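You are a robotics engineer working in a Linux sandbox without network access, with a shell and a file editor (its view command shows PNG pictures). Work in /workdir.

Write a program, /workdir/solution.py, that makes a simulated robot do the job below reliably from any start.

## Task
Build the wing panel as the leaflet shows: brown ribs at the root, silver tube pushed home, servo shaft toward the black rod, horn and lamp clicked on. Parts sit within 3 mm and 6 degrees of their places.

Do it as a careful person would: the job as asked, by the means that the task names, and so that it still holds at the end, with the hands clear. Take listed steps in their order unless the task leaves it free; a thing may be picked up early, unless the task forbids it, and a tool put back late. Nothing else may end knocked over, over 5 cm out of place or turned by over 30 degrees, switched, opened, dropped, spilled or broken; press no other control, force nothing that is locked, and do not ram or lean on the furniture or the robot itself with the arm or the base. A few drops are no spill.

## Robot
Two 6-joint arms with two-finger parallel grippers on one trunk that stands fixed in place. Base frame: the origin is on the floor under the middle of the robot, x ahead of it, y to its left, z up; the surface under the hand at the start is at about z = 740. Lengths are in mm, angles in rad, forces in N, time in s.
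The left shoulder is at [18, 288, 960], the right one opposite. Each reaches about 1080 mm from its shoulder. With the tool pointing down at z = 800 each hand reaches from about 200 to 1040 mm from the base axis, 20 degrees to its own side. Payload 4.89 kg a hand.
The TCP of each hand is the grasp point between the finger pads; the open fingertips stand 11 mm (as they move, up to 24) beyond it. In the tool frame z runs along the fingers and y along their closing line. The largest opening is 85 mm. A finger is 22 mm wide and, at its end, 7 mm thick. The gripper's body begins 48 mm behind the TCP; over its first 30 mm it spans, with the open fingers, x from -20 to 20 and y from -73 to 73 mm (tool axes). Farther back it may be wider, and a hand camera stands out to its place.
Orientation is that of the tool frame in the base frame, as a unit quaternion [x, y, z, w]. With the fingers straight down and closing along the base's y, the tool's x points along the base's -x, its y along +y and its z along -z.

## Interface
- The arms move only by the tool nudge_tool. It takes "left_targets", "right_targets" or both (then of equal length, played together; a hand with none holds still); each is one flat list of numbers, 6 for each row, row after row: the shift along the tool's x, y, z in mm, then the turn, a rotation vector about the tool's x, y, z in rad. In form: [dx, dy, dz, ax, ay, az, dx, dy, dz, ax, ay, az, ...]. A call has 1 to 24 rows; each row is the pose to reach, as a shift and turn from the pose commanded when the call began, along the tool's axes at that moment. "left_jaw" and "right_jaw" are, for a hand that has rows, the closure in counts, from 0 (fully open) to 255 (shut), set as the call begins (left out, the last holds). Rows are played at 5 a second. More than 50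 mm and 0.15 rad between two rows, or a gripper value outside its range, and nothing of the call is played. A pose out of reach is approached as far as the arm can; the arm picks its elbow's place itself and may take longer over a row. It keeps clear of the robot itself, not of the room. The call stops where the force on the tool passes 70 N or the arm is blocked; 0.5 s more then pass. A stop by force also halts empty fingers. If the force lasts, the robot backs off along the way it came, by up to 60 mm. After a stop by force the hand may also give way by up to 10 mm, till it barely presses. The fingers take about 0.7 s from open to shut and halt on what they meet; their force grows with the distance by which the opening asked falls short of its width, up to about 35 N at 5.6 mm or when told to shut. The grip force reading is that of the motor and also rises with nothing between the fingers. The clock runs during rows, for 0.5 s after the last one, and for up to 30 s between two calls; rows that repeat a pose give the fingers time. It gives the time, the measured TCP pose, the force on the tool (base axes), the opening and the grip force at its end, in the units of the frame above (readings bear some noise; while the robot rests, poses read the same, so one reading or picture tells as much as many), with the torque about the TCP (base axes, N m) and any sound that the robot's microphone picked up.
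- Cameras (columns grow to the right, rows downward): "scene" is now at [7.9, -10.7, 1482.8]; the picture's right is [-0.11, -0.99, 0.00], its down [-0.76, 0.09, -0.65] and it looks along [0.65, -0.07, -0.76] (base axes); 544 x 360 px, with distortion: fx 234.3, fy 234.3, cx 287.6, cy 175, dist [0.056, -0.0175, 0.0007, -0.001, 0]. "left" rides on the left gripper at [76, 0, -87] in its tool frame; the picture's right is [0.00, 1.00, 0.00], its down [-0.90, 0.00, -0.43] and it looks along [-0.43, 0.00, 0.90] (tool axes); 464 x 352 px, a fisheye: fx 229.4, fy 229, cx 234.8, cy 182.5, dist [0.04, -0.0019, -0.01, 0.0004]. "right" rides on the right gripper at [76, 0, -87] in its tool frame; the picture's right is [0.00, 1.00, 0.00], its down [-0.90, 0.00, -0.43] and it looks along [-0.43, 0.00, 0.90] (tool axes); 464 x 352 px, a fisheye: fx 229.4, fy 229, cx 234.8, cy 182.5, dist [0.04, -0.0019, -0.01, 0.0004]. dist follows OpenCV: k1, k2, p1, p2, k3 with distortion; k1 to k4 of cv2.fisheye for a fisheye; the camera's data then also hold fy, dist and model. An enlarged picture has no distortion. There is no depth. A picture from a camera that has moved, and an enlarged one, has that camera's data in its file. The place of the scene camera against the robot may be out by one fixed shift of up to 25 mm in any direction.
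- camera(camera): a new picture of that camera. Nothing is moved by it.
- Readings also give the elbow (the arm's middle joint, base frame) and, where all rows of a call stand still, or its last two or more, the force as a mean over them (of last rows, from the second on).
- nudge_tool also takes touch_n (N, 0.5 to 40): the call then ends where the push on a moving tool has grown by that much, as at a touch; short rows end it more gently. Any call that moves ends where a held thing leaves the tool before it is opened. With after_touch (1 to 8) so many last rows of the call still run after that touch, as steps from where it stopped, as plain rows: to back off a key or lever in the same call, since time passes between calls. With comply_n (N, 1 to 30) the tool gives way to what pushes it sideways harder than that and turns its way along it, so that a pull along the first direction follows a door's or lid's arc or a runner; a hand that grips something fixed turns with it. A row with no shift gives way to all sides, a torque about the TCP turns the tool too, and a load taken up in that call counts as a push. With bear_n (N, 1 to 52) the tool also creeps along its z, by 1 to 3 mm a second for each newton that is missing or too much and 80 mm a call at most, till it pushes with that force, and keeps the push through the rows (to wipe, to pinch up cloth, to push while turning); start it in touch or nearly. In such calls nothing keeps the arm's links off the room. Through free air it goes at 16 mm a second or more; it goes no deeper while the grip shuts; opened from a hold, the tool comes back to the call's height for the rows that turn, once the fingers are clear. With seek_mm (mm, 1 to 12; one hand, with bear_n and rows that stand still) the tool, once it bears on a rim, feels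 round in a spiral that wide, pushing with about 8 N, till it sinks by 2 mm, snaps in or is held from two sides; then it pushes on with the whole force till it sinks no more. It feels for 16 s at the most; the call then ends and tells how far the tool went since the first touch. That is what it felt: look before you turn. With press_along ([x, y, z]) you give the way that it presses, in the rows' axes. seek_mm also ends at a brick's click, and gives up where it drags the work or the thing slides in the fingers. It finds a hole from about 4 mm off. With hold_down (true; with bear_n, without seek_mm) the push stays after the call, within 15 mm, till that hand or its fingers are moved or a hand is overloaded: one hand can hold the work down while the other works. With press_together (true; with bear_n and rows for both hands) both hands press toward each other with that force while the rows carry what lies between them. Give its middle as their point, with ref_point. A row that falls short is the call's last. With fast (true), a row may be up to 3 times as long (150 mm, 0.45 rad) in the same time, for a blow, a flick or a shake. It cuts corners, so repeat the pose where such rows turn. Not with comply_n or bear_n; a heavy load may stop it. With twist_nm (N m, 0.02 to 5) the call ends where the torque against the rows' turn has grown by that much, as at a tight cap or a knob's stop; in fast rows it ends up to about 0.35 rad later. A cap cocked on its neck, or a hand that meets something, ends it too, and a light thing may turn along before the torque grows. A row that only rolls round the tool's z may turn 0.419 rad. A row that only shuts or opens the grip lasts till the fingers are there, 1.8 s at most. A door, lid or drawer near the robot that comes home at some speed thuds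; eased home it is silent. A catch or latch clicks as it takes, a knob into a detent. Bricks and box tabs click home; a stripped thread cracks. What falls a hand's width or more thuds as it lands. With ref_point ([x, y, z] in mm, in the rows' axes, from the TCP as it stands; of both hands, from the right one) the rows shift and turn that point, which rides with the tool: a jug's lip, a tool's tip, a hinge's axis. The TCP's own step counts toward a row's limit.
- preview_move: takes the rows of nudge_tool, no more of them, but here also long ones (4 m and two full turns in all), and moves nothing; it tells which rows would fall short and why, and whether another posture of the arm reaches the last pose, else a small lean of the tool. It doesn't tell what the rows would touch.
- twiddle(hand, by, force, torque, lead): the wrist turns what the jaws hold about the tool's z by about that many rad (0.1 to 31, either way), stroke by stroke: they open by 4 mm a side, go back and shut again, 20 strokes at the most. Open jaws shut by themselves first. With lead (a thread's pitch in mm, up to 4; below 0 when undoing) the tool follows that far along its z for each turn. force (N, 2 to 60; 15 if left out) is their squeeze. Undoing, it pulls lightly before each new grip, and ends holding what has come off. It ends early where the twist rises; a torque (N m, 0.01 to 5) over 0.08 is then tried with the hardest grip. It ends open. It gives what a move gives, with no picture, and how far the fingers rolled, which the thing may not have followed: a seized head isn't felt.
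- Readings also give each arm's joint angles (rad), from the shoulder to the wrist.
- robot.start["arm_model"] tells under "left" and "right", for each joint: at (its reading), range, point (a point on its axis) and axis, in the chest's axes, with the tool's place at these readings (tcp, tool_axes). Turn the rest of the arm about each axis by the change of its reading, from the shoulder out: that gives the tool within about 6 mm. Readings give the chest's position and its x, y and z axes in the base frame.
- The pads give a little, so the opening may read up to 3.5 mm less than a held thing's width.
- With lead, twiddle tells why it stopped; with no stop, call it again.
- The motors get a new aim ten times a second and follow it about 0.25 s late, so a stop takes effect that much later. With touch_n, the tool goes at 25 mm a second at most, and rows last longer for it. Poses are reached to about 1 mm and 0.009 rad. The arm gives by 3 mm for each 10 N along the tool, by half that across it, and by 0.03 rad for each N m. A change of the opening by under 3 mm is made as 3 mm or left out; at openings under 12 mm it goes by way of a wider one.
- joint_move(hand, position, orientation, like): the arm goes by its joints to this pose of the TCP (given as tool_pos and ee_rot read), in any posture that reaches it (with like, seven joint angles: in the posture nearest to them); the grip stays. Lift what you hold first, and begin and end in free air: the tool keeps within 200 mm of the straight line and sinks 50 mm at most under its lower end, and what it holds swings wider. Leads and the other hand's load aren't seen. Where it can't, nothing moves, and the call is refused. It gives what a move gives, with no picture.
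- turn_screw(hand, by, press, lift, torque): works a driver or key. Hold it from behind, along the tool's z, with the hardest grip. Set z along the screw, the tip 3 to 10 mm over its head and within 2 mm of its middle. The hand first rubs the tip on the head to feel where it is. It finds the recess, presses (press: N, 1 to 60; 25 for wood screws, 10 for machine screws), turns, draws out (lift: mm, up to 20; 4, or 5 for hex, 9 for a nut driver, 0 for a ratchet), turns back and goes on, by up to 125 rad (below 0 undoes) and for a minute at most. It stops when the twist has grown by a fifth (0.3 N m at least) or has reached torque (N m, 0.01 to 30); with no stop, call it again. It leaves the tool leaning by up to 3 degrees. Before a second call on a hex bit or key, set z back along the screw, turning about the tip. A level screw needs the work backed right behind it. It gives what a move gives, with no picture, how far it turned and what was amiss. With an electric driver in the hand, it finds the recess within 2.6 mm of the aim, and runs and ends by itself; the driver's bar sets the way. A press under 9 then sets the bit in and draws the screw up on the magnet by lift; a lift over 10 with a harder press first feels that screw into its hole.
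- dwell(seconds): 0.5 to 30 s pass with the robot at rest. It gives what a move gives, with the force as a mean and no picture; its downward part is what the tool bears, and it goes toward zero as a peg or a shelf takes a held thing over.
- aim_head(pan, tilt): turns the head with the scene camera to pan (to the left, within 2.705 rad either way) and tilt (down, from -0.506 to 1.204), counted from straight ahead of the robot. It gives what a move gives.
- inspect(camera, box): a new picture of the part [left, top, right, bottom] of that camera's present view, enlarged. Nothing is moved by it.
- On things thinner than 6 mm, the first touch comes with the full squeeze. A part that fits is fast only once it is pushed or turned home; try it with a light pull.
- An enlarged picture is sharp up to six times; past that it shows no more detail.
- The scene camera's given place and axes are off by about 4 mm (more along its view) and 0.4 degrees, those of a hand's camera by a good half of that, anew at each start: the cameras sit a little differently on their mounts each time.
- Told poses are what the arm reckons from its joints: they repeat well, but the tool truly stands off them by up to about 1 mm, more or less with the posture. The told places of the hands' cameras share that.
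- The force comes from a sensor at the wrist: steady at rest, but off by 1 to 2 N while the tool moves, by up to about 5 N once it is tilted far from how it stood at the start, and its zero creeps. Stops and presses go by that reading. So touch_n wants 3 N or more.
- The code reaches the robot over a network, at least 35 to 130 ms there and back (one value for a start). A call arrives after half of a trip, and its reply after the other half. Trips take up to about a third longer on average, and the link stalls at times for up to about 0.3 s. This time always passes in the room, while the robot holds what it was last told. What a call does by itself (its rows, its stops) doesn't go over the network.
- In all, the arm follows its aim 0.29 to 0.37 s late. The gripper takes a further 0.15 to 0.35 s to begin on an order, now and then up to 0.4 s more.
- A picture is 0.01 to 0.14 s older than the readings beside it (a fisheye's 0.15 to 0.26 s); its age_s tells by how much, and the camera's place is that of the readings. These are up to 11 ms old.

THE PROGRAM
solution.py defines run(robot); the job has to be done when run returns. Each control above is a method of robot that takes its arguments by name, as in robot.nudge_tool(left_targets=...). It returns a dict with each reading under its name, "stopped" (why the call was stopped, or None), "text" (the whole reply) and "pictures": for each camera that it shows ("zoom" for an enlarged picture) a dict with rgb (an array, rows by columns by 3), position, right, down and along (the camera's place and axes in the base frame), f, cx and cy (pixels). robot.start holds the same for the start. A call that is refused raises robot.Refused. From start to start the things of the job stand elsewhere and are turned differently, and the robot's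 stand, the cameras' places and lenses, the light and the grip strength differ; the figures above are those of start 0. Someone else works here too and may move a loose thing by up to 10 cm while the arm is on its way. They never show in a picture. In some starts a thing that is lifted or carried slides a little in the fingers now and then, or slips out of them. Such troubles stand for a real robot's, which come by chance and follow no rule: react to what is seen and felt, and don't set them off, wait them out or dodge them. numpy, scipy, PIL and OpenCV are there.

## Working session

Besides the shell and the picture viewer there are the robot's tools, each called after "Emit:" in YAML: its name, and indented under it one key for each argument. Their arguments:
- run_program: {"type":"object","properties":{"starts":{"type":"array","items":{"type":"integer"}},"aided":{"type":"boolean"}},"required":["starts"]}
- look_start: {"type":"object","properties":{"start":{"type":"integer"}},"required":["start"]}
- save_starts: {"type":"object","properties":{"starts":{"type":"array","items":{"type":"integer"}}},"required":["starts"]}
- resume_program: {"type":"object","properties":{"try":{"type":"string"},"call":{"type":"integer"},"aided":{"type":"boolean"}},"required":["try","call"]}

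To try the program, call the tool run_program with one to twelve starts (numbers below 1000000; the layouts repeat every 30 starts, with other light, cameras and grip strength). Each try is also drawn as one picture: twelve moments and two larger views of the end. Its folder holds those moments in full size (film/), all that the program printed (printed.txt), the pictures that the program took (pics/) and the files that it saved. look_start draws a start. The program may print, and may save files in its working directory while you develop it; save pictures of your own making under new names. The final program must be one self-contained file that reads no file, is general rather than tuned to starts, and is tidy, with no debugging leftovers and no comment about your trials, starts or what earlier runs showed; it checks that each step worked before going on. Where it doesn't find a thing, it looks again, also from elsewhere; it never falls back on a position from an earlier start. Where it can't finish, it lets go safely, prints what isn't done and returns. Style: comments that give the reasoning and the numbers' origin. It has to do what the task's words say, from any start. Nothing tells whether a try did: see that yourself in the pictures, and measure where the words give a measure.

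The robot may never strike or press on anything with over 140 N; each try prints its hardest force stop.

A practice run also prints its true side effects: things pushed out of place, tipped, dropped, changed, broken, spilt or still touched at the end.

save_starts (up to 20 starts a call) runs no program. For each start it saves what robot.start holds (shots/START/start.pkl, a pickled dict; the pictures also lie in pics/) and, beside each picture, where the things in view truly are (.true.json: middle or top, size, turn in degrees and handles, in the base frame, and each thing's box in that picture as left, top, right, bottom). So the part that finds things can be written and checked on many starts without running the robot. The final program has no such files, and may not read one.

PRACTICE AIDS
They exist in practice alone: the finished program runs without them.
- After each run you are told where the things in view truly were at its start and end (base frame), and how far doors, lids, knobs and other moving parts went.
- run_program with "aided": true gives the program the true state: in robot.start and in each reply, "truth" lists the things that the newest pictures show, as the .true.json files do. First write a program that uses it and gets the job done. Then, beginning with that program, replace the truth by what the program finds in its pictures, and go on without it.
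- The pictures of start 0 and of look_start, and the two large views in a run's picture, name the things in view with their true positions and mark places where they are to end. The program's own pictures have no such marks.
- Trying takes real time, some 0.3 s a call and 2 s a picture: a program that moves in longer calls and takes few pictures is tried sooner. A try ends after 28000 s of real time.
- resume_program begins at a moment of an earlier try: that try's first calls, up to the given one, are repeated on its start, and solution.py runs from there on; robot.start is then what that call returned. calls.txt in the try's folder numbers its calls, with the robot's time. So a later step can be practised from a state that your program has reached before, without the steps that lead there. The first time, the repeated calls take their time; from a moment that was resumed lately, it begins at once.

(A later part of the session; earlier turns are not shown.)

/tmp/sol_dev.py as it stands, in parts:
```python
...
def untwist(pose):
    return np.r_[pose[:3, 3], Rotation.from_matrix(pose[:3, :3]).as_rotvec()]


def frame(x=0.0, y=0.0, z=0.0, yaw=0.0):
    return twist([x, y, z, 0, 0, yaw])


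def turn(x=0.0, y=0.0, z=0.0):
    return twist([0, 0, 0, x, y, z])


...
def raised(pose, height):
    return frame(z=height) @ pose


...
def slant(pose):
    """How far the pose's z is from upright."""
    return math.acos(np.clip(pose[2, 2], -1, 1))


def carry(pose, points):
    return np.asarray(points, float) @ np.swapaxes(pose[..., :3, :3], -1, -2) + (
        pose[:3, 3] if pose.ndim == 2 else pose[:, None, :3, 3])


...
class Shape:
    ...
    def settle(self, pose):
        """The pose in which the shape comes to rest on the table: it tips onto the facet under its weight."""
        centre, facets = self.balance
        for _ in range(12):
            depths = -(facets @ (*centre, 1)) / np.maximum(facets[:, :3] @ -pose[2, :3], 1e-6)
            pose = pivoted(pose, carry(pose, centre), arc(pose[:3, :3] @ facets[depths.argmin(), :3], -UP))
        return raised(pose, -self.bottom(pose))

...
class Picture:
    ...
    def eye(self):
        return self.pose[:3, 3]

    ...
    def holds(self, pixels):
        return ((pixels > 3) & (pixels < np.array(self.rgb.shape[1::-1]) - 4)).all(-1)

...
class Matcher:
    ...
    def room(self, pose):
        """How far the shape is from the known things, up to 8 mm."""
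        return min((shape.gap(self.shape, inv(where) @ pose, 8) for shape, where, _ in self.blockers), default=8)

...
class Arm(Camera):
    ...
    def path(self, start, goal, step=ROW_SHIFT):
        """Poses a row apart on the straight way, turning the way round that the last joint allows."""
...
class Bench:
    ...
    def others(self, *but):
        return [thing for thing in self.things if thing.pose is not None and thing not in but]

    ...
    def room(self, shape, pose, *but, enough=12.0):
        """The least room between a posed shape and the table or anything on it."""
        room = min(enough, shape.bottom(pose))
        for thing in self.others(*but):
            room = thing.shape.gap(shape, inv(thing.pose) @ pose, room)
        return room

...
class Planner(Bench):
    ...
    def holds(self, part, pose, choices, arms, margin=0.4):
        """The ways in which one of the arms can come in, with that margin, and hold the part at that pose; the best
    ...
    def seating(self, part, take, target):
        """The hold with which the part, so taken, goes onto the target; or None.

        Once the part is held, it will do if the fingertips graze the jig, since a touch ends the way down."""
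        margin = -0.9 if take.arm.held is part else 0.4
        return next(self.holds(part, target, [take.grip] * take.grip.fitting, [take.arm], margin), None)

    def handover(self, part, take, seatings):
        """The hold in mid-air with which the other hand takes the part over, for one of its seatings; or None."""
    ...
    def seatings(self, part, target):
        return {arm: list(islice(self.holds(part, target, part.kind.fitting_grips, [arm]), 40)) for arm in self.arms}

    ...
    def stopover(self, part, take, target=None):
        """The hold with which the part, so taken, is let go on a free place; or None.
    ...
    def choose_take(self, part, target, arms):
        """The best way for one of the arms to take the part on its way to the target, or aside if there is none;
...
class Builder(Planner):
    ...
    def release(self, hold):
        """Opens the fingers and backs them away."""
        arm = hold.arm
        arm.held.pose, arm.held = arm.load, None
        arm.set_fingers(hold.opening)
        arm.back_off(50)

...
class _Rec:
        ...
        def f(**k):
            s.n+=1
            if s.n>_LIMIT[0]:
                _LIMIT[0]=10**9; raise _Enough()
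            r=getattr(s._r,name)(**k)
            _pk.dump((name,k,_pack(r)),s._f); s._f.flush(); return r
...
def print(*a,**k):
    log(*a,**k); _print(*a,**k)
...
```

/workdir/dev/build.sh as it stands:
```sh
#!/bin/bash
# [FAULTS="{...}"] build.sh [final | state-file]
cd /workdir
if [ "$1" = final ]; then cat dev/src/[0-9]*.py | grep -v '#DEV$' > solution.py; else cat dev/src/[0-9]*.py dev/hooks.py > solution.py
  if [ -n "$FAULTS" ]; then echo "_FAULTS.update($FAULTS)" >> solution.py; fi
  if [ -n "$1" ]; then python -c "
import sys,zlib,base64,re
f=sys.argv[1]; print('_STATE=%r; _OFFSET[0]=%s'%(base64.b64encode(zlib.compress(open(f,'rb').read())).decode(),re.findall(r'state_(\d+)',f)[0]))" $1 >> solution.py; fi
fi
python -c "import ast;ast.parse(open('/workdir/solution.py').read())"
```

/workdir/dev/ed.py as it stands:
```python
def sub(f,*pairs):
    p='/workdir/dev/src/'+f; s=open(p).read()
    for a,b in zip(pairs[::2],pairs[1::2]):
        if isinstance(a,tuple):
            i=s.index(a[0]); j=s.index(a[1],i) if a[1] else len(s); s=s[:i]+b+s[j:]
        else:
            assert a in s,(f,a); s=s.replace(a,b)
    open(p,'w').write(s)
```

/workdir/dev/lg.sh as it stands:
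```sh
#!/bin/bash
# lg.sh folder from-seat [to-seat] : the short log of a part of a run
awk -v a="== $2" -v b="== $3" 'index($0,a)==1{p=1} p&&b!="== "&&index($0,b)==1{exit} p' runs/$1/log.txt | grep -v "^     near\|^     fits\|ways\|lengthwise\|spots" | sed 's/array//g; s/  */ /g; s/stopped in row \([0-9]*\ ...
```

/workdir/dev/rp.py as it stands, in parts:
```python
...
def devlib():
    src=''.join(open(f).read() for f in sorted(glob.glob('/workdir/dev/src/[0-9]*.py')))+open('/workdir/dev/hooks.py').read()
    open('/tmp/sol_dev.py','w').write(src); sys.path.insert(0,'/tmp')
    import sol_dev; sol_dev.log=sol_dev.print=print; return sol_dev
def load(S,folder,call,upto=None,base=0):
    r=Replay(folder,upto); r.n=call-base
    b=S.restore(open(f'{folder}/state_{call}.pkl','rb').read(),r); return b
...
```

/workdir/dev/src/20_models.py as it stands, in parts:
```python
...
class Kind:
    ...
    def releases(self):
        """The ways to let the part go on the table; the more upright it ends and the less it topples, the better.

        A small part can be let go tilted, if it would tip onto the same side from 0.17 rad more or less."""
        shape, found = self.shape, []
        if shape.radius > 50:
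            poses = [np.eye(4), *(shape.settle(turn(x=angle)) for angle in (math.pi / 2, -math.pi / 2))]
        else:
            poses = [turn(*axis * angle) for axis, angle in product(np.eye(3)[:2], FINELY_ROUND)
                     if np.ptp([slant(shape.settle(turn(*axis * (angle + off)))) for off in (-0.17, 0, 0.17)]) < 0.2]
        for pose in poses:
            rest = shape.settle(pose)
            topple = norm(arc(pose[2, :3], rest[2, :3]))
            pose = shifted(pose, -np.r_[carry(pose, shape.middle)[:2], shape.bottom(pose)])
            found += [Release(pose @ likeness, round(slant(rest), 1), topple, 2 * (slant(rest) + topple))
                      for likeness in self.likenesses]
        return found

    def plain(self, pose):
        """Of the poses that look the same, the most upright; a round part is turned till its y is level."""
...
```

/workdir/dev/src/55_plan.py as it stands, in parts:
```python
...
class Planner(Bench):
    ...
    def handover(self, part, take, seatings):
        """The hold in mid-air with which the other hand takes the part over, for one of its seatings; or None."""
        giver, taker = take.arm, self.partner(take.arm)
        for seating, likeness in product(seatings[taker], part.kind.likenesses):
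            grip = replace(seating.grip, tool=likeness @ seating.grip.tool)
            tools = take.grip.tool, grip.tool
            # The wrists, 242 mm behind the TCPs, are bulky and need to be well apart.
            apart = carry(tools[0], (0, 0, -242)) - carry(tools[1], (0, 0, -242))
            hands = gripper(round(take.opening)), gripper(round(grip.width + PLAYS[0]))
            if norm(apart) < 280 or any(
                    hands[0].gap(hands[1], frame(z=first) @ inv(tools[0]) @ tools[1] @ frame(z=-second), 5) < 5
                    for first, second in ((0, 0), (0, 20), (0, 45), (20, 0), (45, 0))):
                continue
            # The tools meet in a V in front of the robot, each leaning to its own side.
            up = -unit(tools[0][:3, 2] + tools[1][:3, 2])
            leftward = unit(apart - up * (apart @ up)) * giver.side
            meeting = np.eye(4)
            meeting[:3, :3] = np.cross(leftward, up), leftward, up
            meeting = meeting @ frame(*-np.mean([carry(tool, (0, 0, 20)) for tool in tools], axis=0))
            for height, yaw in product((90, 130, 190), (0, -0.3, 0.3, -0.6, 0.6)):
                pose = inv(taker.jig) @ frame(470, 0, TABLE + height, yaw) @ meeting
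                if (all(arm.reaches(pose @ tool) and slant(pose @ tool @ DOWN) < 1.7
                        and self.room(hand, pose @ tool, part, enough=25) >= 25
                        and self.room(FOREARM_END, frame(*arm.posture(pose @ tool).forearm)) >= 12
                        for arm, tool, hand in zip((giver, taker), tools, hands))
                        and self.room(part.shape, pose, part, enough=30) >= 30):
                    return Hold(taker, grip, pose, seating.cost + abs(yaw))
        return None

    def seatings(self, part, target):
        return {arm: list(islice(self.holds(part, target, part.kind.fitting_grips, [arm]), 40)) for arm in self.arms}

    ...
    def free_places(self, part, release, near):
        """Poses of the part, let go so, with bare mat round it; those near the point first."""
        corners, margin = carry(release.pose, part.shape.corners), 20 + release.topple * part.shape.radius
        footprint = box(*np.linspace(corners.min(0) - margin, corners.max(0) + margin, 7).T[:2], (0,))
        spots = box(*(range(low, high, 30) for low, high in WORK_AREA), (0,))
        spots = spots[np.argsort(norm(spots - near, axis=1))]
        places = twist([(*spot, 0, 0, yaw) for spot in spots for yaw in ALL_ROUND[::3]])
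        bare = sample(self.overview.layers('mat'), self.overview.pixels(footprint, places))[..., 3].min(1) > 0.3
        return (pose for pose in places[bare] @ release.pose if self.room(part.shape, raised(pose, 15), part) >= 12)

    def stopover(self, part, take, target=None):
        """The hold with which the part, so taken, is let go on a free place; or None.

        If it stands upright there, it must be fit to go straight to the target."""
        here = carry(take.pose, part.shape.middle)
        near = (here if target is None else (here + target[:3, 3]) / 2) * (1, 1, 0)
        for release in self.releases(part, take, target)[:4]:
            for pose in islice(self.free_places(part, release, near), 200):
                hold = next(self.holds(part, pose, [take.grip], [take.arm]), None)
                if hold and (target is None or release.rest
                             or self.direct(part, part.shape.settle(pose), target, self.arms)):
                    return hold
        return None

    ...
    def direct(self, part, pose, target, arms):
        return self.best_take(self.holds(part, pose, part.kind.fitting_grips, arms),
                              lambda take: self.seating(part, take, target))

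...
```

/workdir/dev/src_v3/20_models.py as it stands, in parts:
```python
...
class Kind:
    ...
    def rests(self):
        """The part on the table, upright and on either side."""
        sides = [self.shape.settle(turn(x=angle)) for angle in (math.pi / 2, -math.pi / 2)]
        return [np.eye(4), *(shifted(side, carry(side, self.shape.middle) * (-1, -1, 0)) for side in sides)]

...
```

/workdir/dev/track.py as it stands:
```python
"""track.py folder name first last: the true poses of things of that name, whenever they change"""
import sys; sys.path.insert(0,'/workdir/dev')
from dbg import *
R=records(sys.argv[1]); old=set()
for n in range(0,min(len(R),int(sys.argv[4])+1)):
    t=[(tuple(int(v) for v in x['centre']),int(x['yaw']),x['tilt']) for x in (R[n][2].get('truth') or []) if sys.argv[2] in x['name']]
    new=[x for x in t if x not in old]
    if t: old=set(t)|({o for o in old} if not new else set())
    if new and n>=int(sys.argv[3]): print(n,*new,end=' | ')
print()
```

```bash
cd /workdir && sed -i 's/round(slant(rest), 1), topple, 2 \* (slant(rest) + topple))/round(slant(rest), 1), topple, 3 * slant(rest) + 6 * topple)/' dev/src/20_models.py && cat > /tmp/t4.py <<'E'
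import sys,time; sys.path.insert(0,'/workdir/dev')
from rp import *
S=devlib(); S.log=lambda *a,**k:None
import glob
folder='runs/023_start5'
states=sorted(int(f.split('_')[-1][:-4]) for f in glob.glob(folder+'/state_*.pkl'))
b=load(S,folder,states[-1]); seat=b.seats[-1]; part=next(t for t in b.things if t.kind is seat.kind); sh=part.shape
for t in b.others(): print(t.kind.name if t.kind else '-',(S.untwist(t.pose)*S.DEG)[[0,1,5]].round(),end='; ') if not t.placed else 0
for pos in ((-10,130),(-160,-430),(0,-480)):
  for yaw in range(6):
    part.pose=S.frame(*pos,0,yaw)@sh.settle(S.turn(x=3.14))
    print(pos,yaw,round(b.room(sh,S.raised(part.pose,15),part),1),len(list(S.islice(b.holds(part,part.pose,part.kind.grips,b.arms),50))),b.choose_take(part,seat.target,b.arms) is not None,end=' | ')
E
python /tmp/t4.py; timeout 500 python -u dev/routes.py | cut -c1-150
```

```text
- [0. 0. 0.]; - [ 250. -208.    3.]; - [  60. -557.   24.]; - [-148. -146.  -90.]; - [ 84. 185.   4.]; horn [-173.   87.  119.]; (-10, 130) 0 1.6 25 True | (-10, 130) 1 6.9 27 True | (-10, 130) 2 12.0 13 True | (-10, 130) 3 12.0 38 True | (-10, 130) 4 12.0 31 True | (-10, 130) 5 12.0 4 True | (-160, -430) 0 12.0 50 True | (-160, -430) 1 12.0 50 True | (-160, -430) 2 12.0 50 True | (-160, -430) 3 12.0 50 True | (-160, -430) 4 12.0 50 True | (-160, -430) 5 12.0 50 True | (0, -480) 0 9.9 0 False | (0, -480) 1 9.9 0 False | (0, -480) 2 9.9 0 False | (0, -480) 3 4.1 0 False | (0, -480) 4 4.1 0 False | (0, -480) 5 8.9 0 False | horn [-0.11 -0.99  0.  ] 52 ['(45,15,f0)30>0 S 1s', '(45,15,f0)30>0 S 1s', '(45,15,f0)30>0 S 1s']
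horn [-0.  0.  1.] 55 ['S 0s', 'S 0s', 'S 0s']
horn [-0.  0. -1.] 52 ['X 0s', '(52,22,f4)105>89 (7,52,f0)37>0 S 1s', '(0,0,f0)180>180 (44,29,f7)105>90 (7,52,f0)37>0 S 1s']
horn [-0.11  0.99  0.  ] 31 ['(45,15,f0)29>0 S 1s', '(45,15,f0)29>0 S 1s', '(45,15,f0)29>0 S 1s']
horn [0.99 0.13 0.  ] 8 ['(7,52,f0)37>0 S 1s', '(7,52,f0)37>0 S 1s', '(7,0,f0)90>90 (7,52,f0)37>0 S 2s']
lamp [-0.9  -0.   -0.43] 68 ['(10,15,f0)89>90 (45,22,f3)22>0 S 5s', '(55,37,f5)22>0 S 2s', '(40,52,f10)22>0 S 2s']
lamp [-1. -0. -0.] 110 ['(30,37,f7)22>0 S 2s', '(30,37,f7)22>0 S 2s', '(45,22,f3)22>0 S 1s']
lamp [-0.  0.  1.] 22 ['S 0s', 'S 0s', 'S 0s']
servo [-0. -1.  0.] 73 ['(44,45,f0)0>0 S 1s', '(44,45,f0)0>0 S 1s', '(44,45,f0)0>0 S 1s']
servo [-0.  0.  1.] 21 ['S 0s', 'S 0s', 'S 0s']
servo [ 0.85  0.   -0.53] 3 ['(46,0,f0)75>73 (36,37,f0)0>0 S 3s', '(46,0,f0)75>73 (36,37,f0)0>0 S 2s', '(39,7,f0)75>73 (36,37,f0)0>0 S 2s']
servo [-0.41 -0.   -0.91] 14 ['(50,29,f0)75>73 (36,37,f0)0>0 S 2s', '(50,29,f0)75>73 (36,37,f0)0>0 S 3s', '(50,29,f0)75>73 (36,37,f0)0>0 S 3s']
servo [0. 1. 0.] 57 ['(44,45,f0)0>0 S 1s', '(0,0,f0)89>90 (45,45,f0)0>0 S 3s', '(44,45,f0)0>0 S 1s']
servo [-0.96 -0.    0.28] 12 ['(36,37,f0)0>0 S 1s', '(36,37,f0)0>0 S 1s', '(36,37,f0)0>0 S 1s']
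servo [0.96 0.   0.28] 20 ['(36,37,f0)0>0 S 1s', '(36,37,f0)0>0 S 1s', '(36,37,f0)0>0 S 1s']
servo mount [-0.05 -0.   -1.  ] 62 ['(49,52,f0)75>0 S 1s', '(49,44,f0)172>177 (55,45,f0)82>0 S 2s', '(55,45,f0)82>0 S 1s']
servo mount [-0. -1. -0.] 37 ['(45,22,f0)22>0 S 1s', '(45,29,f1)15>0 S 1s', '(45,37,f0)7>0 S 1s']
servo mount [-0.  0.  1.] 76 ['S 0s', 'S 0s', 'S 0s']
servo mount [0. 1. 0.] 24 ['(44,22,f0)22>0 S 1s', '(29,44,f0)15>0 S 1s', '(44,22,f0)22>0 S 1s']
```

```bash
cd /workdir && python - <<'E'
import sys; sys.path.insert(0,'dev')
from ed import sub
sub('55_plan.py',
("            for pose in islice(self.free_places(part, release, near), 200):","        return None\n\n    @staticmethod\n    def best_take"),
"""            holds = (hold for pose in self.free_places(part, release, near)
                     for hold in islice(self.holds(part, pose, [take.grip], [take.arm]), 1)
                     if self.room(part.shape, raised(pose, 15), part) >= 12)
            for hold in islice(holds, 40):
                rest = part.shape.settle(hold.pose)
                if target is None or release.rest or self.direct(part, rest, target, self.arms):
                    return hold
""",
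"        return (pose for pose in places[bare] @ release.pose if self.room(part.shape, raised(pose, 15), part) >= 12)\n",
"        return places[bare] @ release.pose\n")
E
timeout 500 python -u dev/routes.py | cut -c1-150 | grep -E "^(lamp|servo mount|horn \[-0.  0. -1)"
```

```text
horn [-0.  0. -1.] 52 ['X 0s', '(52,22,f4)105>89 (7,52,f0)37>0 S 1s', '(0,0,f0)180>180 (44,29,f7)105>90 (7,52,f0)37>0 S 1s']
lamp [-0.9  -0.   -0.43] 68 ['(10,15,f0)89>90 (45,22,f3)22>0 S 5s', '(55,37,f5)22>0 S 2s', '(40,52,f10)22>0 S 2s']
lamp [-1. -0. -0.] 110 ['(30,37,f7)22>0 S 2s', '(30,37,f7)22>0 S 2s', '(45,22,f3)22>0 S 1s']
lamp [-0.  0.  1.] 22 ['S 0s', 'S 0s', 'S 0s']
servo mount [-0.05 -0.   -1.  ] 62 ['(49,52,f0)75>0 S 1s', '(49,52,f0)75>0 S 1s', '(55,52,f0)75>0 S 1s']
servo mount [-0. -1. -0.] 37 ['(45,22,f0)22>0 S 1s', '(45,22,f0)22>0 S 1s', '(45,37,f0)7>0 S 1s']
servo mount [-0.  0.  1.] 76 ['S 0s', 'S 0s', 'S 0s']
servo mount [0. 1. 0.] 24 ['(44,22,f0)22>0 S 1s', '(29,44,f0)15>0 S 1s', '(44,22,f0)22>0 S 1s']
```

```bash
cd /workdir && cat > dev/routes2.py <<'E'
import sys,time,glob; sys.path.insert(0,'/workdir/dev')
from rp import *
S=devlib(); S.log=lambda *a,**k:None
folder=sys.argv[1]
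states=sorted(int(f.split('_')[-1][:-4]) for f in glob.glob(folder+'/state_*.pkl'))
rng=np.random.default_rng(0)
for k in (0,2,6,8,9,11,12,13):
    b=load(S,folder,states[k]); seat=b.seats[k]; part=next(t for t in b.things if t.kind is seat.kind and not t.placed)
    sh=part.shape; rests={}
    for R in S.Rotation.random(100,random_state=1):
        T=np.eye(4); T[:3,:3]=R.as_matrix(); T=part.kind.plain(sh.settle(T))
        key=tuple((T[2,:3]*2).round().astype(int)); rests.setdefault(key,[0,T])[0]+=1
    for key,(n,T) in rests.items():
        if n<5: continue
        out=[]
        while len(out)<6:
            c=S.carry(T,sh.middle); part.pose=S.frame(rng.uniform(-220,230),rng.uniform(-700,350),0,rng.uniform(0,6.28))@S.frame(-c[0],-c[1])@T
            if b.room(sh,S.raised(part.pose,3),part)<2: continue
            t=time.time(); route=''; p0=part.pose
            for step in range(3):
                take=b.choose_take(part,seat.target,b.arms)
                if not take: route+='X'; break
                if b.seating(part,take,seat.target): route+='S'; break
                if b.handover(part,take,b.seatings(part,seat.target)): route+='H'; break
                h=b.stopover(part,take,seat.target) or b.stopover(part,take)
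                if not h: route+='N'; break
                part.pose=sh.settle(h.pose); route+='%d>'%np.degrees(S.slant(part.pose))
            out.append(route+('%.0fs'%(time.time()-t) if time.time()-t>3 else '')+(str(p0[:2,3].round()) if route[-1] not in 'SH' else ''))
        print(seat.name,T[2,:3].round(1),n,*out)
E
timeout 550 python -u dev/routes2.py runs/023_start9
```

```text
lower spar [-0. -1.  0.] 20 H3s H3s H H H3s H
lower spar [-0.  0.  1.] 67 S S H3s S S S
lower spar [ 0.  1. -0.] 13 H H3s H3s H3s H3s H3s
rib 2 [-0. -1.  0.] 53 H H H H H H
rib 2 [-0. -0.  1.] 8 S S S S S S
rib 2 [-0.  1.  0.] 37 H H H H H H
rib 6 [-0. -1.  0.] 53 H H H H H H
rib 6 [-0. -0.  1.] 8 S S S S S S
rib 6 [-0.  1.  0.] 37 H H H H H H
wing tip [-0. -1.  0.] 36 H H H H H H
wing tip [-0.  0.  1.] 29 S S S S S S
wing tip [-0.1  0.7 -0.7] 20 H H H H H H
wing tip [0. 1. 0.] 15 H H H H H H
front top spar [-0. -1.  0.] 20 H H H H H H
front top spar [-0.  0.  1.] 67 S S S S S S
front top spar [ 0.  1. -0.] 13 H H H H H H
trailing edge [0. 0. 1.] 92 S S S S S S
trailing edge [ 0.   1.  -0.1] 8 H H H H H H
black rod [-0. -0.  1.] 100 S S N4s[83. 48.] S S S
```

```bash
cd /workdir && cat > /tmp/t4.py <<'E'
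import sys,time,glob; sys.path.insert(0,'/workdir/dev')
from rp import *
S=devlib(); S.log=lambda *a,**k:None
folder='runs/023_start9'
states=sorted(int(f.split('_')[-1][:-4]) for f in glob.glob(folder+'/state_*.pkl'))
b=load(S,folder,states[13]); seat=b.seats[13]; part=next(t for t in b.things if t.kind is seat.kind); sh=part.shape
import signal
def h(*a): raise TimeoutError
signal.signal(signal.SIGALRM,h)
rng=np.random.default_rng(0)
print(sh.settle(np.eye(4)).round(2)[2], part.kind.plain(sh.settle(S.turn(x=1))).round(2)[2])
n=0
while n<10:
    part.pose=S.frame(rng.uniform(-220,230),rng.uniform(-700,350),0,rng.uniform(0,6.28))
    if b.room(sh,S.raised(part.pose,3),part)<2: continue
    n+=1; signal.alarm(20); t=time.time()
    try:
        take=b.choose_take(part,seat.target,b.arms); r='X' if not take else 'S' if b.seating(part,take,seat.target) else 'H' if b.handover(part,take,b.seatings(part,seat.target)) else 'L'
        t1=time.time()-t
        if r=='L': r+=str(b.stopover(part,take,seat.target) is not None)
    except TimeoutError: r='timeout'
    signal.alarm(0); print((S.untwist(part.pose)*S.DEG)[[0,1,5]].round(),r,round(t1,1),round(time.time()-t,1))
b=load(S,folder,states[12]); seat=b.seats[12]; part=next(t for t in b.things if t.kind is seat.kind)
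print(len(b.free_places(part,part.kind.releases[0],np.zeros(3))))
E
timeout 300 python -u /tmp/t4.py
```

```text
[ 0.   -0.13  0.99 -0.  ] [ 0.    0.    1.   -0.43]
[-213.  154.  -32.] S 0.1 0.1
[  53.   66. -164.] S 0.1 0.1
[ 166. -665.  -97.] S 0.0 0.0
[-141.  206. -165.] S 0.1 0.1
[ 221.   20. -126.] S 0.1 0.1
[-182.  174.  -77.] S 0.1 0.1
[-112.  220.   21.] S 0.1 0.1
[-130.  289.  131.] S 0.1 0.1
[-22. 302. 180.] S 0.1 0.1
[ 207. -217.  -87.] S 0.0 0.0
108
```

```bash
cd /workdir && FAULTS="{'all':0.4,'horn':0.8,'lamp':0.7,'servo':0.6,'servo mount':0.7,'seed':1,'early':6,'share':0.75,'limit':300}" dev/build.sh
```

```text
(no output)
```

Emit:
run_program:
  starts: [7,13,16,19]
  aided: true

```text
start 7: the program ran to its end; ended at 1360 s after 909 calls; force stops 0; side effects: none; picture: runs/026_start7/film.png
truly, at the start (base frame, mm): spruce spar middle [490.0, -26.0, 757.0], turned -95.0 degrees; spruce spar middle [523.0, -28.0, 757.0], turned -95.0 degrees; spruce spar middle [557.0, -31.0, 757.0], turned -95.0 degrees; plywood rib middle [832.0, -376.0, 759.0], turned -91.0 degrees; plywood rib middle [834.0, -286.0, 759.0], turned -91.0 degrees; plywood rib middle [831.0, -436.0, 759.0], turned -91.0 degrees; balsa rib middle [834.0, -256.0, 759.0], turned -91.0 degrees; balsa rib middle [833.0, -346.0, 759.0], turned -91.0 degrees; balsa rib middle [832.0, -406.0, 759.0], turned -91.0 degrees; balsa rib middle [833.0, -316.0, 759.0], turned -91.0 degrees; white wing tip middle [634.0, -368.0, 757.0], turned 144.0 degrees; carbon rod middle [705.0, 423.0, 757.0], turned 4.0 degrees; aluminium joiner tube middle [708.0, 388.0, 758.0], turned 4.0 degrees; trailing edge strip middle [703.0, 467.0, 756.0], turned 4.0 degrees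; servo mount middle [754.0, 276.0, 747.0], turned -30.0 degrees; aileron servo middle [666.0, 252.0, 757.0], turned -19.0 degrees
truly, at the end (base frame, mm): spruce spar middle [668.0, 2.0, 795.0], turned -90.0 degrees; spruce spar middle [590.0, -7.0, 743.0], turned -91.0 degrees; spruce spar middle [668.0, 2.0, 773.0], turned -90.0 degrees; plywood rib middle [693.0, 120.0, 784.0], turned -90.0 degrees; plywood rib middle [693.0, 165.0, 784.0], turned -90.0 degrees; plywood rib middle [693.0, 75.0, 784.0], turned -90.0 degrees; balsa rib middle [693.0, 31.0, 784.0], turned -90.0 degrees; balsa rib middle [693.0, -125.0, 784.0], turned -90.0 degrees; balsa rib middle [693.0, -85.0, 784.0], turned -90.0 degrees; balsa rib middle [693.0, -14.0, 784.0], turned -90.0 degrees; white wing tip middle [693.0, -172.0, 787.0], turned -90.0 degrees; carbon rod middle [705.0, 423.0, 757.0], turned 4.0 degrees; aluminium joiner tube middle [708.0, 388.0, 758.0], turned 4.0 degrees; trailing edge strip middle [703.0, 467.0, 756.0], turned 4.0 degrees; servo mount middle [754.0, 276.0, 747.0], turned -30.0 degrees; aileron servo middle [666.0, 252.0, 757.0], turned -19.0 degrees
lower spar: the spar slipped out of the fingers
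rib 1: the brown rib slipped out of the fingers
rib 3: the brown rib slipped out of the fingers
rib 5: the balsa rib slipped out of the fingers
front top spar: the spar slipped out of the fingers
rear top spar: the fingers cannot get at the spar
rear top spar: the fingers cannot get at the spar
rear top spar: the fingers cannot get at the spar
rear top spar: the fingers cannot get at the spar
rear top spar: the fingers cannot get at the spar
rear top spar: the fingers cannot get at the spar
rear top spar: the fingers cannot get at the spar
FAILED rear top spar 
given up
Not done: rear top spar, trailing edge, black rod, silver tube, servo mount, servo, lamp, horn.
OFF: ['lower spar [-1.6, 1.2, 0.1]', 'rib 4 [-1.5, 1.6, 0.1]', 'rib 5 [-1.6, 1.6, 0.1]', 'rib 7 [-1.9, 0.6, 0.2]', 'wing tip [-2.0, 0.6, 0.1]', 'front top spar [-1.6, 1.2, 0.1]', 'rear top spar [-61.6, 1.1, 7.8]', 'trailing edge [-89.1, 459.3, -17.0]', 'black rod [81.4, 422.3, -31.1]', 'silver tube [16.7, 263.6, -26.0]', 'servo mount [54.3, 326.6, -45.8]', 'servo [-33.7, 302.6, -39.5]']

start 13: the program ran to its end; ended at 715 s after 528 calls; force stops 0; side effects: none; picture: runs/026_start13/film.png
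truly, at the start (base frame, mm): spruce spar middle [439.0, 96.0, 757.0], turned -91.0 degrees; spruce spar middle [473.0, 96.0, 757.0], turned -91.0 degrees; spruce spar middle [507.0, 95.0, 757.0], turned -91.0 degrees; plywood rib middle [757.0, -304.0, 759.0], turned -106.0 degrees; plywood rib middle [781.0, -218.0, 759.0], turned -106.0 degrees; plywood rib middle [740.0, -362.0, 759.0], turned -106.0 degrees; balsa rib middle [790.0, -189.0, 759.0], turned -106.0 degrees; balsa rib middle [765.0, -275.0, 759.0], turned -106.0 degrees; balsa rib middle [749.0, -333.0, 759.0], turned -106.0 degrees; balsa rib middle [773.0, -247.0, 759.0], turned -106.0 degrees; white wing tip middle [516.0, -192.0, 757.0], turned 23.0 degrees; carbon rod middle [609.0, 510.0, 757.0], turned 6.0 degrees; aluminium joiner tube middle [613.0, 475.0, 758.0], turned 6.0 degrees; trailing edge strip middle [605.0, 553.0, 756.0], turned 6.0 degrees; servo mount middle [497.0, 398.0, 747.0], turned 165.0 degrees; aileron servo middle [560.0, 315.0, 757.0], turned -79.0 degrees
truly, at the end (base frame, mm): spruce spar middle [439.0, 96.0, 757.0], turned -91.0 degrees; spruce spar middle [473.0, 96.0, 757.0], turned -91.0 degrees; spruce spar middle [618.0, 102.0, 773.0], turned -90.0 degrees; plywood rib middle [643.0, 265.0, 784.0], turned -90.0 degrees; plywood rib middle [643.0, 175.0, 784.0], turned -90.0 degrees; plywood rib middle [643.0, 220.0, 784.0], turned -90.0 degrees; balsa rib middle [791.0, -205.0, 759.0], turned -109.0 degrees; balsa rib middle [762.0, -290.0, 759.0], turned -109.0 degrees; balsa rib middle [746.0, -341.0, 759.0], turned -109.0 degrees; balsa rib middle [643.0, 130.0, 784.0], turned -90.0 degrees; white wing tip middle [516.0, -192.0, 757.0], turned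 23.0 degrees; carbon rod middle [609.0, 510.0, 757.0], turned 6.0 degrees; aluminium joiner tube middle [613.0, 475.0, 758.0], turned 6.0 degrees; trailing edge strip middle [605.0, 553.0, 756.0], turned 6.0 degrees; servo mount middle [497.0, 398.0, 747.0], turned 165.0 degrees; aileron servo middle [560.0, 315.0, 757.0], turned -79.0 degrees
rib 1: the brown rib slipped out of the fingers
rib 1: the fingers did not close on the brown rib
rib 3: the fingers did not close on the brown rib
rib 3: the fingers met something on their way to the brown rib
rib 5: the fingers met something on their way to the balsa rib
rib 5: the fingers met something on their way to the balsa rib
rib 5: the fingers met something on their way to the balsa rib
rib 5: the fingers met something on their way to the balsa rib
rib 5: the fingers met something on their way to the balsa rib
rib 5: the fingers met something on their way to the balsa rib
rib 5: the fingers met something on their way to the balsa rib
rib 5: the fingers met something on their way to the balsa rib
rib 5: the fingers met something on their way to the balsa rib
rib 5: the fingers met something on their way to the balsa rib
rib 5: the fingers met something on their way to the balsa rib
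rib 5: the fingers met something on their way to the balsa rib
FAILED rib 5 the rib 5 could not be fitted
given up
Not done: rib 5, rib 6, rib 7, wing tip, front top spar, rear top spar, trailing edge, black rod, silver tube, servo mount, servo, lamp, horn.
OFF: ['rib 5 [0.8, 45.7, 0.5]', 'rib 6 [0.8, 115.7, 0.5]', 'rib 7 [0.8, 155.7, 0.5]', 'wing tip [-126.2, -119.3, -29.5]', 'front top spar [0.8, 1.3, -21.5]', 'rear top spar [-59.2, 1.3, -13.9]', 'trailing edge [-134.8, 445.8, -16.8]', 'black rod [37.8, 409.3, -30.6]', 'silver tube [-26.3, 250.7, -25.6]', 'servo mount [-150.2, 348.7, -45.4]', 'servo [-87.2, 265.7, -39.1]']

start 16: the program ran to its end; ended at 1100 s after 905 calls; force stops 0; side effects: none; picture: runs/026_start16/film.png
truly, at the start (base frame, mm): spruce spar middle [389.0, 75.0, 757.0], turned -94.0 degrees; spruce spar middle [423.0, 73.0, 757.0], turned -94.0 degrees; spruce spar middle [457.0, 70.0, 757.0], turned -94.0 degrees; plywood rib middle [636.0, -327.0, 759.0], turned -89.0 degrees; plywood rib middle [634.0, -237.0, 759.0], turned -89.0 degrees; plywood rib middle [638.0, -387.0, 759.0], turned -89.0 degrees; balsa rib middle [633.0, -207.0, 759.0], turned -89.0 degrees; balsa rib middle [636.0, -297.0, 759.0], turned -89.0 degrees; balsa rib middle [637.0, -357.0, 759.0], turned -89.0 degrees; balsa rib middle [635.0, -267.0, 759.0], turned -89.0 degrees; white wing tip middle [459.0, -305.0, 757.0], turned 44.0 degrees; carbon rod middle [670.0, 427.0, 757.0], turned 14.0 degrees; aluminium joiner tube middle [679.0, 392.0, 758.0], turned 14.0 degrees; trailing edge strip middle [660.0, 469.0, 756.0], turned 14.0 degrees; servo mount middle [796.0, 262.0, 747.0], turned 26.0 degrees; aileron servo middle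 [567.0, 306.0, 757.0], turned 91.0 degrees
truly, at the end (base frame, mm): spruce spar middle [628.0, 52.0, 787.0], turned -90.0 degrees; spruce spar middle [568.0, 52.0, 795.0], turned -90.0 degrees; spruce spar middle [568.0, 52.0, 773.0], turned -90.0 degrees; plywood rib middle [592.0, 170.0, 784.0], turned -90.0 degrees; plywood rib middle [592.0, 215.0, 784.0], turned -90.0 degrees; plywood rib middle [592.0, 125.0, 784.0], turned -90.0 degrees; balsa rib middle [592.0, 80.0, 784.0], turned -90.0 degrees; balsa rib middle [593.0, -35.0, 784.0], turned -90.0 degrees; balsa rib middle [593.0, -75.0, 784.0], turned -90.0 degrees; balsa rib middle [592.0, 35.0, 784.0], turned -90.0 degrees; white wing tip middle [592.0, -122.0, 787.0], turned -90.0 degrees; carbon rod middle [670.0, 426.0, 757.0], turned 14.0 degrees; aluminium joiner tube middle [679.0, 392.0, 758.0], turned 14.0 degrees; trailing edge strip middle [781.0, 43.0, 742.0], turned -89.0 degrees; servo mount middle [796.0, 262.0, 747.0], turned 26.0 degrees; aileron servo middle [567.0, 306.0, 757.0], turned 91.0 degrees
rib 3: the brown rib slipped out of the fingers
rib 3: the fingers met something on their way to the brown rib
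rib 4: the balsa rib slipped out of the fingers
rib 6: the rib 6 does not go home
rib 6: the balsa rib slipped out of the fingers
rib 7: the balsa rib slipped out of the fingers
trailing edge: the trailing edge slipped out of the fingers
trailing edge: the trailing edge does not go home
trailing edge: the fingers did not close on the trailing edge
trailing edge: the fingers did not close on the trailing edge
trailing edge: the fingers did not close on the trailing edge
trailing edge: the fingers met something on their way to the trailing edge
trailing edge: the fingers met something on their way to the trailing edge
FAILED trailing edge 
given up
Not done: trailing edge, black rod, silver tube, servo mount, servo, lamp, horn.
OFF: ['rib 1 [-2.2, -0.3, -0.0]', 'rib 2 [-2.1, -0.3, -0.1]', 'trailing edge [89.7, -15.1, -31.5]', 'black rod [147.2, 374.1, -31.2]', 'silver tube [87.9, 216.7, -26.1]', 'servo mount [197.4, 261.7, -46.1]', 'servo [-31.6, 305.7, -39.8]']

start 19: the program ran to its end; ended at 1782 s after 1186 calls; force stops 0; side effects: none; picture: runs/026_start19/film.png
truly, at the start (base frame, mm): spruce spar middle [472.0, 82.0, 757.0], turned -90.0 degrees; spruce spar middle [506.0, 82.0, 757.0], turned -90.0 degrees; spruce spar middle [540.0, 82.0, 757.0], turned -90.0 degrees; plywood rib middle [742.0, -292.0, 759.0], turned -120.0 degrees; plywood rib middle [787.0, -214.0, 759.0], turned -120.0 degrees; plywood rib middle [712.0, -344.0, 759.0], turned -120.0 degrees; balsa rib middle [801.0, -188.0, 759.0], turned -120.0 degrees; balsa rib middle [757.0, -266.0, 759.0], turned -120.0 degrees; balsa rib middle [727.0, -318.0, 759.0], turned -120.0 degrees; balsa rib middle [772.0, -240.0, 759.0], turned -120.0 degrees; white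 wing tip middle [522.0, -274.0, 757.0], turned 151.0 degrees; carbon rod middle [726.0, 493.0, 757.0], turned -15.0 degrees; aluminium joiner tube middle [717.0, 458.0, 758.0], turned -15.0 degrees; trailing edge strip middle [737.0, 534.0, 756.0], turned -15.0 degrees; servo mount middle [791.0, 348.0, 747.0], turned 70.0 degrees; aileron servo middle [639.0, 317.0, 757.0], turned 65.0 degrees
truly, at the end (base frame, mm): spruce spar middle [728.0, 101.0, 787.0], turned -90.0 degrees; spruce spar middle [668.0, 102.0, 795.0], turned 90.0 degrees; spruce spar middle [668.0, 102.0, 773.0], turned -90.0 degrees; plywood rib middle [693.0, 220.0, 784.0], turned -90.0 degrees; plywood rib middle [693.0, 265.0, 784.0], turned -90.0 degrees; plywood rib middle [694.0, 175.0, 784.0], turned -90.0 degrees; balsa rib middle [693.0, 130.0, 784.0], turned -90.0 degrees; balsa rib middle [694.0, 15.0, 784.0], turned -90.0 degrees; balsa rib middle [694.0, -24.0, 784.0], turned -90.0 degrees; balsa rib middle [693.0, 85.0, 784.0], turned -90.0 degrees; white wing tip middle [693.0, -71.0, 787.0], turned -90.0 degrees; carbon rod middle [622.0, 101.0, 788.0], turned -90.0 degrees; aluminium joiner tube middle [690.0, 226.0, 783.0], turned -90.0 degrees; trailing edge strip middle [791.0, 108.0, 772.0], turned 90.0 degrees; servo mount middle [698.0, 51.0, 793.0], turned -90.0 degrees; aileron servo middle [698.0, 50.0, 797.0], turned 0.0 degrees
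rib 1: the brown rib slipped out of the fingers
rib 2: the brown rib slipped out of the fingers
rib 4: the balsa rib slipped out of the fingers
rib 5: the balsa rib slipped out of the fingers
wing tip: the wing tip slipped out of the fingers
front top spar: the spar slipped out of the fingers
trailing edge: the trailing edge slipped out of the fingers
trailing edge: the fingers did not close on the trailing edge
trailing edge: the fingers did not close on the trailing edge
silver tube: the silver tube slipped out of the fingers
servo: the servo slipped out of the fingers
horn: the horn slipped out of the fingers
horn: the left arm fell short
horn: the left arm fell short
horn: the left arm fell short
horn: the left arm fell short
horn: the left arm fell short
horn: the left arm fell short
horn: the left arm fell short
horn: the left arm fell short
horn: the left arm fell short
horn: the left arm fell short
horn: the left arm fell short
FAILED horn the horn could not be fitted
Not done: horn.
OFF: ['servo [-1.7, -1.0, 1.0]']
```

```bash
cd /workdir && dev/lg.sh 026_start7 "front top" | grep -v -E "^ (closed|butt|feel|held)" | cut -c1-120 | head -26; python dev/track.py runs/026_start7 spar 520 909 | cut -c1-500; echo; dev/lg.sh 026_start19 horn | cut -c1-120 | head -14
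```

```text
== front top spar call 519 t 761.9
 sight [-0.76 0.7 0.03 0. -0.04 -0.04] 0.66
 grasp left [6.5 0. 3.] dir [0. 0. -1.] w 10.0 lean 0.0 roll -1.1 cost 0.1 call 532
 INJECT
 DROP at [-0.48 -163.6 102.12 0.1 -0.12 89.94] width 0.0 call 542
front top spar: the spar slipped out of the fingers
 discover [-86. -172. 15.] 0.73 (([-77.74, -171.73, 3.07]), ([-0.02, -1. , -0.]), ([-0., -0., 1.])) call 560
 sight [-0.26 0.31 -0. 0.03 0.03 0.01] 0.64
 sight [-1.01 0.62 0.03 -0. -0.04 0.11] 0.64
 grasp left [6.5 0. 3.] dir [0. 0. -1.] w 10.0 lean 0.0 roll -1.07 cost 0.1 call 581
 placed [-0.32 -0.13 0.12 -0.02 -0.1 -0.1] 0.72
== rear top spar call 605 t 877.6
 discover [-86. -172. 15.] 0.83 (([-77.41, -171.76, 3.38]), ([-0.02, -1. , -0.]), ([-0.17, 0. , 0.98])) call 621
 sight [0. 0.14 -0.04 -0.04 -0.01 -0.03] 0.67
 make room None
rear top spar: the fingers cannot get at the spar
 discover [-86. -172. 15.] 0.83 (([-77.31, -171.64, 3.15]), ([-0.02, -1. , -0.]), ([-0.17, 0. , 0.98])) call 649
 sight [0. 0.13 -0.04 -0.04 -0.02 -0.04] 0.68
 make room None
rear top spar: the fingers cannot get at the spar
 discover [-86. -171. 15.] 0.83 (([-77.34, -171.71, 3.32]), ([-0.02, -1. , 0.]), ([-0.17, 0. , 0.99])) call 677
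 sight [-0.26 0.05 -0.04 -0.04 0.04 -0.02] 0.65
 make room None
rear top spar: the fingers cannot get at the spar
 discover [-86. -171. 15.] 0.72 (([-77.49, -171.74, 3.]), ([-0.02, -1. , -0.]), ([-0., -0., 1.])) call 705
 sight [-0.01 0.23 -0. 0.02 0.04 0.05] 0.58
536 ((524, -28, 782), -95, 0) | 537 ((524, -28, 846), -95, 0) | 538 ((524, -28, 845), -95, 0) | 539 ((597, -13, 845), -92, 0) | 540 ((590, -7, 743), -91, 180) | 585 ((490, -26, 782), -95, 0) | 586 ((490, -26, 846), -95, 0) | 587 ((490, -26, 845), -95, 0) | 588 ((669, 2, 845), -90, 0) | 589 ((669, 2, 828), -90, 0) | 590 ((669, 2, 822), -90, 0) | 593 ((668, 2, 808), -90, 0) | 596 ((668, 2, 804), -90, 0) | 597 ((668, 2, 795), -90, 0) | 

== horn call 1119 t 1683.2
 sight [0.12 0.79 -0. -0. 0.01 -1.45] 0.63
 grasp left [0. 0. 4.5] dir [0. 0. -1.] w 11.0 lean 0.0 roll -0.38 cost 1.3 call 1128
 closed 10.7 miss [0.44 -0.64 -0.07 0.16 -0.15 0.04] force [-0.1, -0.1, -0.5]
 INJECT
 DROP at [-123.79 34.99 57.43 0.29 0. 142.49] width 0.0 call 1137
horn: the horn slipped out of the fingers
 discover [-153. 18. 15.] 0.5 (([-145.38, 21.59, 4.79]), ([-0.93, 0.38, -0.]), ([0., 0., -1.])) call 1154
horn: the left arm fell short
horn: the left arm fell short
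horn: the left arm fell short
horn: the left arm fell short
horn: the left arm fell short
horn: the left arm fell short
```

```bash
cd /workdir && dev/lg.sh 026_start13 "rib 1" | grep -v -E "^ (butt|feel|held|placed)" | cut -c1-120 | head -48; python dev/track.py runs/026_start13 rib 110 400 | cut -c1-1500
```

```text
== rib 1 call 80 t 112.4
 sight [5.78 -0.08 0.1 0.03 -0.04 0.11] 0.65
 grasp right [0. 0. 19.] dir [0. 0. -1.] w 4.0 lean 0.01 roll -0.37 cost 0.1 call 87
 closed 4.0 miss [-0.01 -0.04 0.24 0.01 0.04 -0.06] force [0.3, -0.4, -0.3]
 INJECT
 DROP at [139.96 -401.91 47.22 -0.3 0.05 -13.3] width 0.0 call 96
rib 1: the brown rib slipped out of the fingers
 discover [149. -492. 15.] 0.57 (([159.45, -493.68, 16.15]), ([0.96, -0.27, -0.]), ([-0.27, -0.95, 0.14])) call 119
 sight [0.32 -0.17 0.04 0.02 -0.11 0.07] 0.62
 grasp right [58. 0. 10.] dir [-0. -1. 0.] w 17.1 lean 0.14 roll -0.39 cost 5.4 call 126
 closed 0.0 miss [0.26 -0.34 -0.4 0.03 0.22 0.13] force [0.6, -0.9, 0.7]
rib 1: the fingers did not close on the brown rib
 holder moved [7.08 -2.33 0.23 0.14 -0.2 -0.13] 0.35
 discover [151. -492. 15.] 0.53 (([157.74, -497.39, 13.08]), ([0.93, -0.35, -0.04]), ([-0.34, -0.86, -0.39])) call 154
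 sight [-0.08 0.03 -0.13 -0.04 -0.04 0.05] 0.55
 sight [0.5 -0.22 0.1 0.02 -0.03 0.09] 0.65
 grasp right [0. 0. 19.] dir [0. 0. -1.] w 4.0 lean 0.0 roll -0.25 cost 0.0 call 166
 closed 4.0 miss [-0.1 -0.26 0.13 -0.01 0.03 -0.02] force [0.1, -0.5, 0.2]
== rib 2 call 183 t 253.2
 sight [-2.53 0.48 -0.07 0.03 0.04 -0.01] 0.64
 grasp right [0. 0. 19.] dir [0. 0. -1.] w 4.0 lean 0.0 roll -0.17 cost 0.0 call 190
 closed 4.0 miss [-0.13 0.15 -0.26 -0.23 -0.01 0.22] force [-0.2, -0.6, -0.1]
== rib 3 call 207 t 283.9
 discover [150. -500. 15.] 0.53 (([157.7 , -497.53, 12.38]), ([0.93, -0.36, -0.03]), ([-0.34, -0.87, -0.36])) call 229
 sight [0.28 0.23 -0.17 -0.03 0.02 0.09] 0.57
 make room ('balsa rib', ([155.12, -514.49, 5.46]))
 sight [0.68 -0.4 0.1 0.02 -0.02 0.01] 0.81
 grasp right [0. 0. 19.] dir [0. 0. -1.] w 4.0 lean 0.0 roll -0.34 cost 0.3 call 240
 closed 4.0 miss [0.27 -0.16 0.01 0.11 0. -0.05] force [-0.4, -0.5, -0.4]
 lay down [220. -410. 0. 0. 0. 0.] call 244
 discover [151. -488. 15.] 0.53 (([157.86, -497.76, 13.49]), ([0.93, -0.35, -0.04]), ([-0.34, -0.86, -0.39])) call 275
 sight [-0.44 0.08 -0.04 0.03 0.01 0.14] 0.53
 grasp right [-58. 0. 10.] dir [0.34 -0.94 0.] w 26.5 lean 0.5 roll -0.52 cost 7.6 call 282
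 closed 0.0 miss [-0.12 -0.05 0.1 -0.05 0.29 0.02] force [1.3, -0.1, 0.1]
rib 3: the fingers did not close on the brown rib
 holder moved [0.81 -10.09 0.15 0.15 -0.12 -2.45] 0.34
 discover [148. -492. 15.] 0.57 (([156.22, -503.4 , 15.13]), ([0.94, -0.35, 0.]), ([-0.35, -0.94, -0.02])) call 310
 sight [0.34 0.23 0.06 -0. -0.05 0.03] 0.58
 grasp right [12. 0. 10.] dir [-0. -1. 0.] w 26.2 lean 0.02 roll -0.42 cost 2.7 call 317
rib 3: the fingers met something on their way to the brown rib
 sight [-0.09 0.19 -0.21 -0. 0.05 -0.02] 0.62
 grasp right [-10. 0. 10.] dir [-0. -1. 0.] w 28.0 lean 0.02 roll -0.43 cost 2.7 call 327
 closed 27.6 miss [0.01 -0.39 -0.2 -0.02 0.1 0.01] force [0.0, -0.2, -0.1]
 meeting [0.9 -1.94 0.24 -1.09 -1.85 -0.2] 0.4
 grasp left [40. 0. 19.] dir [0. 0. -1.] w 4.0 lean 0.77 roll 2.83 cost 2.1 call 345
 closed 4.0 miss [0.11 -0.13 -0.1 0.02 0.2 0.02] force [-0.5, 0.5, -0.8]
== rib 4 call 369 t 519.4
 discover [204. -408. 15.] 0.68 (([219.56, -408.96, 14.64]), ([1., 0., -0.]), ([0., 0., 1.])) call 391
128 ((756, -306, 759), -106, 0) ((775, -231, 754), -115, 89) ((739, -364, 759), -106, 0) ((789, -191, 759), -106, 0) ((764, -277, 759), -106, 0) ((747, -335, 759), -106, 0) ((773, -249, 759), -106, 0) | 129 ((775, -231, 754), -115, 90) | 130 ((775, -231, 752), 74, 113) | 170 ((756, -306, 784), -106, 0) | 171 ((756, -306, 799), -106, 0) | 173 ((641, 267, 805), -90, 0) | 174 ((641, 267, 799), -90, 0) | 177 ((643, 265, 796), -90, 0) | 178 ((643, 265, 784), -90, 0) | 192 ((739, -363, 759), -106, 0) | 194 ((739, -363, 784), -106, 0) | 195 ((740, -363, 799), -106, 0) | 197 ((643, 220, 806), -90, 0) | 198 ((644, 220, 800), -90, 0) | 201 ((643, 220, 796), -90, 0) | 202 ((643, 220, 784), -90, 0) | 244 ((773, -249, 784), -106, 0) | 245 ((772, -249, 810), -106, 0) |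 247 ((836, -143, 810), -90, 0) | 248 ((837, -143, 778), -90, 0) | 249 ((837, -143, 754), -90, 0) | 284 ((775, -231, 767), -19, 90) ((789, -205, 759), -109, 17) ((761, -290, 759), -109, 17) ((744, -341, 759), -109, 17) | 286 ((771, -234, 767), 39, 114) ((790, -205, 759), -109, 15) ((761, -291, 759), -109, 17) ((744, -342, 759), -109, 17) | 287 ((771, -234, 767), 40, 114) | 288 ((773, -237, 754), 68, 90) ((790, -205, 759), -109, 17) ((745, -342, 759), -109, 17) | 318 ((774, -237, 754), 69, 90) ((790, -205, 759), -109, 16) ((762, -291, 759), -109, 17) ((745, -341, 759), -109, 17) | 319 ((774, -237, 754), 68, 90) ((790, -205, 759), -109, 17) | 328 ((790, -205, 759), -109, 14) | 329 ((773, -237, 754), -117, 90) ((790, -205, 759),
```

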